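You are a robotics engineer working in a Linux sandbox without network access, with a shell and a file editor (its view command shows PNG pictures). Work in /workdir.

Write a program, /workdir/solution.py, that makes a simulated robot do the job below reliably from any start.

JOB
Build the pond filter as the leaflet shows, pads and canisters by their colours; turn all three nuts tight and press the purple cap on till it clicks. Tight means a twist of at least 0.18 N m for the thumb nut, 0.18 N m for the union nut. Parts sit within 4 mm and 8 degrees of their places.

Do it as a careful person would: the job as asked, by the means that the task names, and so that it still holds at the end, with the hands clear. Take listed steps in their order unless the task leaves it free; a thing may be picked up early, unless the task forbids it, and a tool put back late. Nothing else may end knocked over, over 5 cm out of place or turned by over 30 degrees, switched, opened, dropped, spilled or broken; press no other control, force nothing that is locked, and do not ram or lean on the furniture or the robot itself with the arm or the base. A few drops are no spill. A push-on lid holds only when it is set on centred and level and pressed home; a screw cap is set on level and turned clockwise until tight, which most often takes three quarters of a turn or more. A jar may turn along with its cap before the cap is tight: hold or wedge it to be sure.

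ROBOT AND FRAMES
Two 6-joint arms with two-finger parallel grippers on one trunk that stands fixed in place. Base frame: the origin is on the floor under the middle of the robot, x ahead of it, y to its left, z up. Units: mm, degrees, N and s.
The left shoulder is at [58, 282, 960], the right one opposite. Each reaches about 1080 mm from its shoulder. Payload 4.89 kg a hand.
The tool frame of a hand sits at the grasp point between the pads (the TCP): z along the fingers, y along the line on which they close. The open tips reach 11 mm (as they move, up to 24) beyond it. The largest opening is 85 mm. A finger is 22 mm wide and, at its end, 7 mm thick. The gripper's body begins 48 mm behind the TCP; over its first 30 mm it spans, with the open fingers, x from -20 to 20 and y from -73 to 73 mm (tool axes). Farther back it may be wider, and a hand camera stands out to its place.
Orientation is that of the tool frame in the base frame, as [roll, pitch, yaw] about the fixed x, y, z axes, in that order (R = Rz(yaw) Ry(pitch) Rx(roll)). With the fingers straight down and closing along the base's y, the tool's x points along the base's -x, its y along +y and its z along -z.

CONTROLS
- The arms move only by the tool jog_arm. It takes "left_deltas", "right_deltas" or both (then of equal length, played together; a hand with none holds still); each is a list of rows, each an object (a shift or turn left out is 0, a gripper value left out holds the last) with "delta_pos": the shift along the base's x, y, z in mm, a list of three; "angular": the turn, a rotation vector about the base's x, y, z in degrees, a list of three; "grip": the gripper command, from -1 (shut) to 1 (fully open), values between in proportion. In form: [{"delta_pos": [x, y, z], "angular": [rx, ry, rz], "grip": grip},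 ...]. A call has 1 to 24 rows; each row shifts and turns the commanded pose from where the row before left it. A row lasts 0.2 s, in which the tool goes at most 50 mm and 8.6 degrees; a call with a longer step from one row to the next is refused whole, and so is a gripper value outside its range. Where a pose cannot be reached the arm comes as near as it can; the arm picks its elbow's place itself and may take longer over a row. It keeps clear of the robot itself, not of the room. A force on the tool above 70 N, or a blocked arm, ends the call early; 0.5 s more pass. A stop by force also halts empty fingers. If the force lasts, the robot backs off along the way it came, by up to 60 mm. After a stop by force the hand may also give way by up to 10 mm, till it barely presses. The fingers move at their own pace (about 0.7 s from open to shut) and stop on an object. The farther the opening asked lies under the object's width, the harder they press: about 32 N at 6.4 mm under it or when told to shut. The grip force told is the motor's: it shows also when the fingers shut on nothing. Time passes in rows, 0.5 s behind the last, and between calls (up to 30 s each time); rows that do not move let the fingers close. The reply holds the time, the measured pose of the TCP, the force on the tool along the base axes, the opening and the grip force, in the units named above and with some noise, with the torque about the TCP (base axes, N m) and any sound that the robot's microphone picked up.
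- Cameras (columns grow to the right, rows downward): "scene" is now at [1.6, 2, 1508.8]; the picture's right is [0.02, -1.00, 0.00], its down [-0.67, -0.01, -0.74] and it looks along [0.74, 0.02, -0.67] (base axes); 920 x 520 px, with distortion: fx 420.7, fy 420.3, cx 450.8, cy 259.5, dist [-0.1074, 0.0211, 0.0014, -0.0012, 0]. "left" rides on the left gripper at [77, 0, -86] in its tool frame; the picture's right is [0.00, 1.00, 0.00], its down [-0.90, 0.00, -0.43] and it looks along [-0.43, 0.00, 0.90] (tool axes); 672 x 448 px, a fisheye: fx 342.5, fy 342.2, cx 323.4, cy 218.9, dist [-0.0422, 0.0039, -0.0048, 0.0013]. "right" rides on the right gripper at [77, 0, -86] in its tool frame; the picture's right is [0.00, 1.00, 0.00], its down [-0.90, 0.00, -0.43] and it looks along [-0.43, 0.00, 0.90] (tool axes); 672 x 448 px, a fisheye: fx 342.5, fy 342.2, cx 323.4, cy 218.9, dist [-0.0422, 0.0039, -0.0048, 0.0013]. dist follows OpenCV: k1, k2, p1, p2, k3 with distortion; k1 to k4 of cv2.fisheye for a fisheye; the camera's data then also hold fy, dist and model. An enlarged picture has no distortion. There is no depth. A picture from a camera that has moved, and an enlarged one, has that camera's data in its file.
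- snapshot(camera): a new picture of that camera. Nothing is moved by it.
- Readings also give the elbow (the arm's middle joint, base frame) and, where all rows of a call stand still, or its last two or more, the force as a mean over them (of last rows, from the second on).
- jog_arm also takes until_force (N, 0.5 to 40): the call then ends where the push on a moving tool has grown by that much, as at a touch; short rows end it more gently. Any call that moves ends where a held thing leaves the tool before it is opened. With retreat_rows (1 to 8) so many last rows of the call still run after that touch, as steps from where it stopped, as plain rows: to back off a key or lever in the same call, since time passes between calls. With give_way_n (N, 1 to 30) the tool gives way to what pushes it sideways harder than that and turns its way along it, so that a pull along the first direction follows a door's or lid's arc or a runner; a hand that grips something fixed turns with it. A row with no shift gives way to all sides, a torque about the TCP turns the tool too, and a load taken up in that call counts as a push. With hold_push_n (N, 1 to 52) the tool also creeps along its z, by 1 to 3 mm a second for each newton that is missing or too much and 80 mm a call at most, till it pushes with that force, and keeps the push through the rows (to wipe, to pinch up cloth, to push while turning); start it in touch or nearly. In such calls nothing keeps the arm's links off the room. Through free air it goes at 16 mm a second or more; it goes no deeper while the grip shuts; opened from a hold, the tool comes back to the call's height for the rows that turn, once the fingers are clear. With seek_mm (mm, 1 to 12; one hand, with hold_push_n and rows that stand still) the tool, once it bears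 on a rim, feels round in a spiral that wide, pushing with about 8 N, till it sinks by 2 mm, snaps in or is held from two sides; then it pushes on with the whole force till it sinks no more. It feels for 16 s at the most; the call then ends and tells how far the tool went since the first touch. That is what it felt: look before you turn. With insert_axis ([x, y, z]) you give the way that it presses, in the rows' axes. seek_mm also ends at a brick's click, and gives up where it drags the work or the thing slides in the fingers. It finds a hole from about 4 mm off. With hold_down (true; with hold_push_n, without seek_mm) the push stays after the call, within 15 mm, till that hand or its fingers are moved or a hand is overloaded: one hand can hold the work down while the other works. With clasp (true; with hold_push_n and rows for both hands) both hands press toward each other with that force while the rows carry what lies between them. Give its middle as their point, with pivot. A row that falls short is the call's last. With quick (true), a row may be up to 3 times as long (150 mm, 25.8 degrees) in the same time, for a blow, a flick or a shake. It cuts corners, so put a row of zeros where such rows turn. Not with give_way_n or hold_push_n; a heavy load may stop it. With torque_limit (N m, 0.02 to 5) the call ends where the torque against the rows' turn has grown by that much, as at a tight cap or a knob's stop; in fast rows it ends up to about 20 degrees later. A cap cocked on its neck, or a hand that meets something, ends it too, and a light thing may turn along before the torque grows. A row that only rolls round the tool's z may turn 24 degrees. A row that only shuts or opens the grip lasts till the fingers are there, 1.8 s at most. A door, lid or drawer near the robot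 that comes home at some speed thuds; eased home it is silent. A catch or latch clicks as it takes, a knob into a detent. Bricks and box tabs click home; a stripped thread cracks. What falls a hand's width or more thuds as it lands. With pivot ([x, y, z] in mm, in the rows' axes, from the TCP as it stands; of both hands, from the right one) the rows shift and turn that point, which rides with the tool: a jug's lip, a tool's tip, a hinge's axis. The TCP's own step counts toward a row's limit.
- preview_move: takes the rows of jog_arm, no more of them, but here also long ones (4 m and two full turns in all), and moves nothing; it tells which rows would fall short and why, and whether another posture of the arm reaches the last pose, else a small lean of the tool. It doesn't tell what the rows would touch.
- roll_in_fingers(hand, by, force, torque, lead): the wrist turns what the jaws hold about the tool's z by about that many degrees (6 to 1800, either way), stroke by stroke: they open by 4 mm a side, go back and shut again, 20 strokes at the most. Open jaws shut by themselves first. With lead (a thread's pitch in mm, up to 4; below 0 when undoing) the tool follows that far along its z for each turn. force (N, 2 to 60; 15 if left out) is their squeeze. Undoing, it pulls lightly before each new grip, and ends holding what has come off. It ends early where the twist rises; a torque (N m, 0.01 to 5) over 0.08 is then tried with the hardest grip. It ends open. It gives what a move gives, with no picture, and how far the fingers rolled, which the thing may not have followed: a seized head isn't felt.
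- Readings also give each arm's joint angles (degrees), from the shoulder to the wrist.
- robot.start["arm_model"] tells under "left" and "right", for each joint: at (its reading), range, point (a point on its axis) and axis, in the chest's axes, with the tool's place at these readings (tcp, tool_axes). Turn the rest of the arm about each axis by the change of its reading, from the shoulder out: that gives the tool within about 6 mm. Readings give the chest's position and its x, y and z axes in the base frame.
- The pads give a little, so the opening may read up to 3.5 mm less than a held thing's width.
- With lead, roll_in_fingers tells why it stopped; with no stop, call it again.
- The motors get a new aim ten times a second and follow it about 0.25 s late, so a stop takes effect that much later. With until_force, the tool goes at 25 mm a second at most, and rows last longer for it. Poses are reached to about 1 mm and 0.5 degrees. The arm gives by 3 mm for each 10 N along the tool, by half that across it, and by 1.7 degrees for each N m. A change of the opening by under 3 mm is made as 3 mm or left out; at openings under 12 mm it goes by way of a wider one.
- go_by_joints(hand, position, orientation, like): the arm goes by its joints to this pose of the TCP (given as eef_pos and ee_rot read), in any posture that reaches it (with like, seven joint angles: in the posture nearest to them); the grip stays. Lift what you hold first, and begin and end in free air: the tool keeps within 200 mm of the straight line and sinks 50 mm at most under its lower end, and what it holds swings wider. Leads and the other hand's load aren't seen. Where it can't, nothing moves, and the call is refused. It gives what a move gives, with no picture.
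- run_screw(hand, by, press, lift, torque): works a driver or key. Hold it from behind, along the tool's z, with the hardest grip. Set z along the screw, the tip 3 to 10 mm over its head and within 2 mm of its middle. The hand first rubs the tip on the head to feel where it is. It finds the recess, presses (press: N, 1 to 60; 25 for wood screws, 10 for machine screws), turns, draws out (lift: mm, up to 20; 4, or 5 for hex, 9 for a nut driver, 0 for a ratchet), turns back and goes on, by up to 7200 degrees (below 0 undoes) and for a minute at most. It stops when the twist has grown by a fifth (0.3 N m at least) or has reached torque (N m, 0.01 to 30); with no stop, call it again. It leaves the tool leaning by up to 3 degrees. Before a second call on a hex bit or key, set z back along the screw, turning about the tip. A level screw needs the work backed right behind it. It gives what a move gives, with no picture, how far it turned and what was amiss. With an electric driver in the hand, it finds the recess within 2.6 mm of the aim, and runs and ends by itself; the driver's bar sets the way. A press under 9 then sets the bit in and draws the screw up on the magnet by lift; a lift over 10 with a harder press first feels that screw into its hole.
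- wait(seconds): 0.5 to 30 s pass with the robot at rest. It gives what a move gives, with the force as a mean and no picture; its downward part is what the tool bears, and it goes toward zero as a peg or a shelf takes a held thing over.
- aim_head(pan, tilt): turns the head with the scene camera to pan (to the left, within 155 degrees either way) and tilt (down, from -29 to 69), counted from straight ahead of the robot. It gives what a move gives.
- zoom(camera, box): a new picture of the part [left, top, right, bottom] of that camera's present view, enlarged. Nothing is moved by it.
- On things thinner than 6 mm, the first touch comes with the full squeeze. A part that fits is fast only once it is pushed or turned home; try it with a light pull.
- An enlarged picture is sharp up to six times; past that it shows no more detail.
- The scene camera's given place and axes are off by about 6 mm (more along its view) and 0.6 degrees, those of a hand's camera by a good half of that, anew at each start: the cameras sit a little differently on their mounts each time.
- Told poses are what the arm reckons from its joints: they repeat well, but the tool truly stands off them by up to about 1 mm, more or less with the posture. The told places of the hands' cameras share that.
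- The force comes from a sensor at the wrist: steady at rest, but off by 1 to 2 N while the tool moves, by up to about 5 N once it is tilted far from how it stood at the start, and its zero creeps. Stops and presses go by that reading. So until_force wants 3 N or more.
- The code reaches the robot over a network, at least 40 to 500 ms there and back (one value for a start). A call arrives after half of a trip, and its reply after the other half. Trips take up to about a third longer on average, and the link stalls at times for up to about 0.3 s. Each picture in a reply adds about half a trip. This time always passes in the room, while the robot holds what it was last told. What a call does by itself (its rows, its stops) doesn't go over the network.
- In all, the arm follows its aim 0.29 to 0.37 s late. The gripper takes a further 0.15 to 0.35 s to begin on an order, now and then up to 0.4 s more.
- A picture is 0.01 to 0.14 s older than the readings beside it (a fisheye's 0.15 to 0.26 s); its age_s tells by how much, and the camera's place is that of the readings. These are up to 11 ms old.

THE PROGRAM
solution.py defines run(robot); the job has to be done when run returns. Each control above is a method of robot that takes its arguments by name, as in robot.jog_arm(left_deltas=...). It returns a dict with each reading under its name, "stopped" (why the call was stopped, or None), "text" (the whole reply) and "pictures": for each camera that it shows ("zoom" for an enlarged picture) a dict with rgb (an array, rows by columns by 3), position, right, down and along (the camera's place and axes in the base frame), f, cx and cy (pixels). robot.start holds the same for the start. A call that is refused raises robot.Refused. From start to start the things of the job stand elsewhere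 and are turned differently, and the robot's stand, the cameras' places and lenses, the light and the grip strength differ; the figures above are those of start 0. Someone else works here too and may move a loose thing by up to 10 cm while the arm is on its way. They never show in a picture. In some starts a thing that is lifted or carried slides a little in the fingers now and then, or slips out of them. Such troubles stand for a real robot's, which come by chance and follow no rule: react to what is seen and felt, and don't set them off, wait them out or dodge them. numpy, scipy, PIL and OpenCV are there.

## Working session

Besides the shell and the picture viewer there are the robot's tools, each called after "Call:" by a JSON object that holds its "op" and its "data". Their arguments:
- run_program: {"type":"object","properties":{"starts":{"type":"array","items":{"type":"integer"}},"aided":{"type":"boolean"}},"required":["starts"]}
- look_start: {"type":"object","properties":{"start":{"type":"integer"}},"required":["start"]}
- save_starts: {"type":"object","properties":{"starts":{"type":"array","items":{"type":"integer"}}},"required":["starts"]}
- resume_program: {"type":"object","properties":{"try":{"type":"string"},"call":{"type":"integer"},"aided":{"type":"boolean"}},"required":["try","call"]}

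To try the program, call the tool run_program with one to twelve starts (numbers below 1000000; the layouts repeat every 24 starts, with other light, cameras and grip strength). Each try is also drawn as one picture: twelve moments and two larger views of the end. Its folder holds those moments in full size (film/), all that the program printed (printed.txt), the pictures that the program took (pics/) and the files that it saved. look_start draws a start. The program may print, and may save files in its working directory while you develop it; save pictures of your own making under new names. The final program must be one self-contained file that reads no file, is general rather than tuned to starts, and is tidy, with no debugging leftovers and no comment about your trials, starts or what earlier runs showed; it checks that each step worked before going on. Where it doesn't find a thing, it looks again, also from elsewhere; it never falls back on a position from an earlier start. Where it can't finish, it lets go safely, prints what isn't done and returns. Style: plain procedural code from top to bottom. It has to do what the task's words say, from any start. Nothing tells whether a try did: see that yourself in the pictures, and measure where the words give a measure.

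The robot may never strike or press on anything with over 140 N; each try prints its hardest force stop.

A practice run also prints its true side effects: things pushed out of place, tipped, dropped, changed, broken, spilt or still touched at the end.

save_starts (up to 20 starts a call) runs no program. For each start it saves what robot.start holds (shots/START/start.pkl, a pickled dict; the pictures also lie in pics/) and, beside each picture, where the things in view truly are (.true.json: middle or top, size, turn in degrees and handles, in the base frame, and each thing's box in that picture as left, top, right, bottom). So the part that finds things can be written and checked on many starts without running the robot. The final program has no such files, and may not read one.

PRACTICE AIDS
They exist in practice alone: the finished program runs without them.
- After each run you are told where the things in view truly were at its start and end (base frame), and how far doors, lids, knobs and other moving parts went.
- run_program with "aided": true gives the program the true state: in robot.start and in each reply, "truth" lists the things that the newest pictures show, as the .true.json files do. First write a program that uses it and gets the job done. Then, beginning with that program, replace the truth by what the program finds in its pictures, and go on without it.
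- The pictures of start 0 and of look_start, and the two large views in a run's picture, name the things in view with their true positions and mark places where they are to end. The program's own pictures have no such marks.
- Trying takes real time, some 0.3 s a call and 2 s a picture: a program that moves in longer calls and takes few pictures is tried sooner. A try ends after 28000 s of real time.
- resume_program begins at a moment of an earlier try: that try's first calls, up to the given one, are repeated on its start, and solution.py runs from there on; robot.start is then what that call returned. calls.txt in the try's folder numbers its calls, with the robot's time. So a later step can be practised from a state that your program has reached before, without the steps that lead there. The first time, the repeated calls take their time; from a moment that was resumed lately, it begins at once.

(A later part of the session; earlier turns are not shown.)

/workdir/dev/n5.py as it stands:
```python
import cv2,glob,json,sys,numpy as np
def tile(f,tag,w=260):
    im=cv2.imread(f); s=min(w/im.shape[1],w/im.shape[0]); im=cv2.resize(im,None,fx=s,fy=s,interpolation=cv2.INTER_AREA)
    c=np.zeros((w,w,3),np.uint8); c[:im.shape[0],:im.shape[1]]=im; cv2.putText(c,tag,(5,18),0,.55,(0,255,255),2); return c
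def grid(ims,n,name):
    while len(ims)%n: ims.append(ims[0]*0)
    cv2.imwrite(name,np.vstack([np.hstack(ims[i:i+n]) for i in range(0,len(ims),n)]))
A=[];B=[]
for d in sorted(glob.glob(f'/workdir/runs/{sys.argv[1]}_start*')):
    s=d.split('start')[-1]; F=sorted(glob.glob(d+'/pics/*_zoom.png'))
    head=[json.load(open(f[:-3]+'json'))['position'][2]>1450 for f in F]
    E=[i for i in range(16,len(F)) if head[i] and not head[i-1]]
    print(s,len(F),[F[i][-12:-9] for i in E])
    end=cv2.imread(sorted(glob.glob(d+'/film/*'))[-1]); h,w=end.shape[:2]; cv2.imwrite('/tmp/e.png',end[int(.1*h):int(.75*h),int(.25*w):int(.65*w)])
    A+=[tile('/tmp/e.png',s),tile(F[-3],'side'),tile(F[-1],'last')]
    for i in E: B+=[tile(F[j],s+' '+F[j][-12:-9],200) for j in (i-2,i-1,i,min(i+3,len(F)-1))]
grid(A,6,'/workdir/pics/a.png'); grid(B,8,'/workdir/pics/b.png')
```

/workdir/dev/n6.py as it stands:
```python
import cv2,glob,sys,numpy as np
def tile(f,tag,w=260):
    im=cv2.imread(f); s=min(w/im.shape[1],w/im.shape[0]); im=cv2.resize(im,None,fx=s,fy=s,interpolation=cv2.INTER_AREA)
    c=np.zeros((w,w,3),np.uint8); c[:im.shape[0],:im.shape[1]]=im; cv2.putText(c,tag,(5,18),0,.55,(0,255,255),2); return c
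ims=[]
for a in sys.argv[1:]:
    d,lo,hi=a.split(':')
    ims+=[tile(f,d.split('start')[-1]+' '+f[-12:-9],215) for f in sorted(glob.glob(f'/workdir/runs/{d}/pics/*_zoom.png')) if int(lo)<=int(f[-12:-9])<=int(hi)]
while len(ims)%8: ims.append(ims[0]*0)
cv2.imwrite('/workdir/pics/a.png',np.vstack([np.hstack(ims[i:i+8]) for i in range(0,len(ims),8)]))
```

```bash
cd /workdir; sed -i 's/def tile(f,tag,w=260)/def tile(f,tag,w=190)/; s/grid(A,6,/grid(A,9,/' dev/n5.py && python dev/n5.py '04[45]' && cp pics/a.png pics/c.png && python dev/n6.py 044_start123:235:275; md5sum solution.py runs/04[345]_start*/solution.py | cut -c1-32 | uniq -c
```

```text
120 122 ['160']
121 110 []
122 119 ['449']
123 236 ['224', '428']
124 110 []
125 110 []
126 113 []
127 110 []
128 138 ['302']
129 114 ['183']
130 110 []
131 122 ['283']
132 110 []
133 107 []
     25 ef8a094fb8e6ba11f69ececdcf504482
```

View /workdir/pics/c.png

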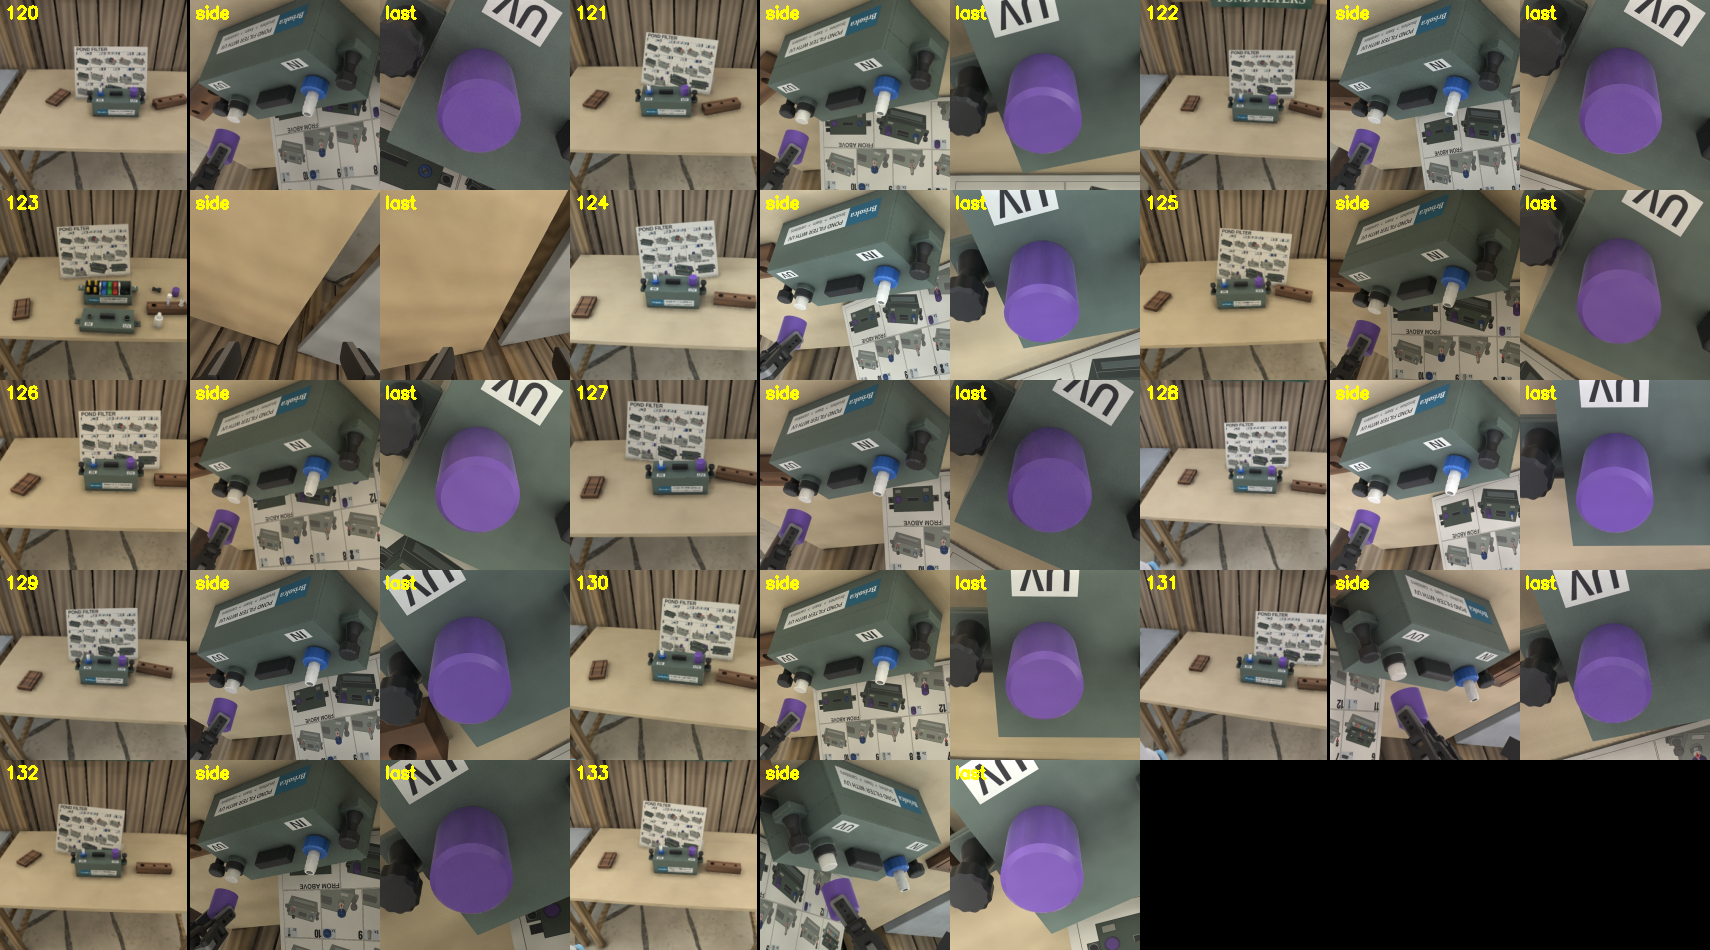

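View /workdir/pics/b.png

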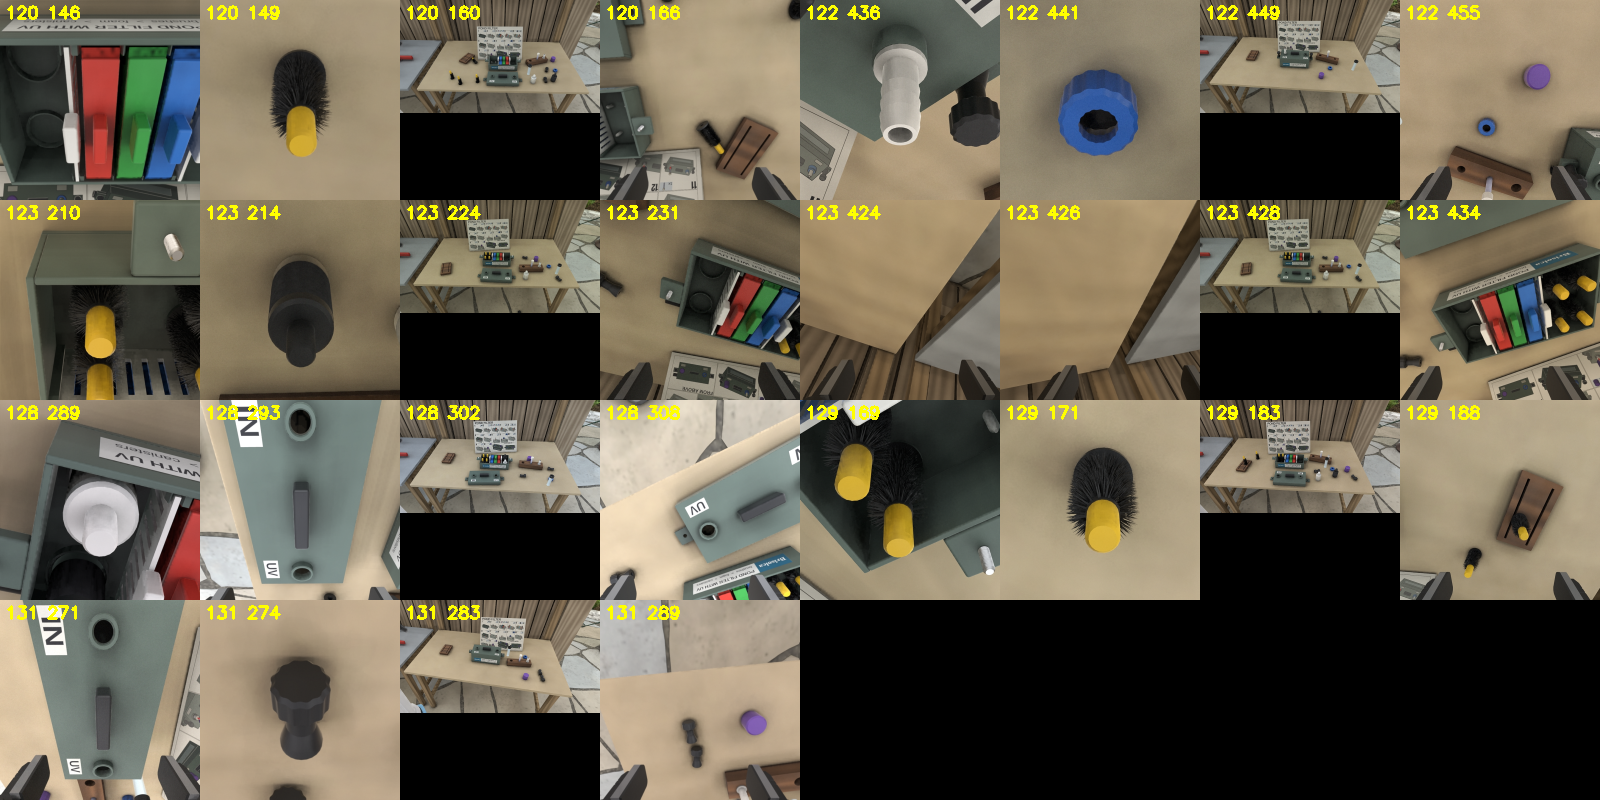

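View /workdir/pics/a.png

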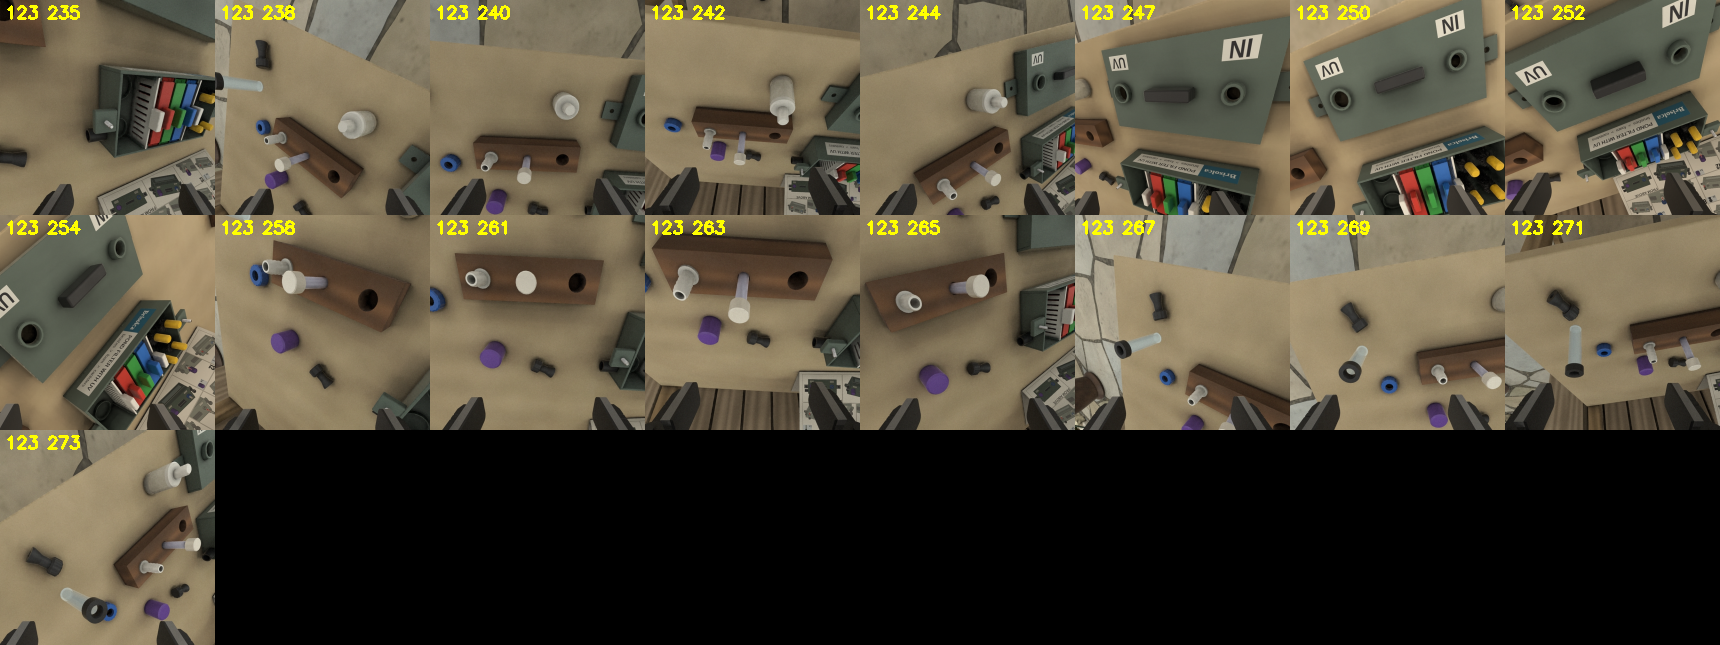

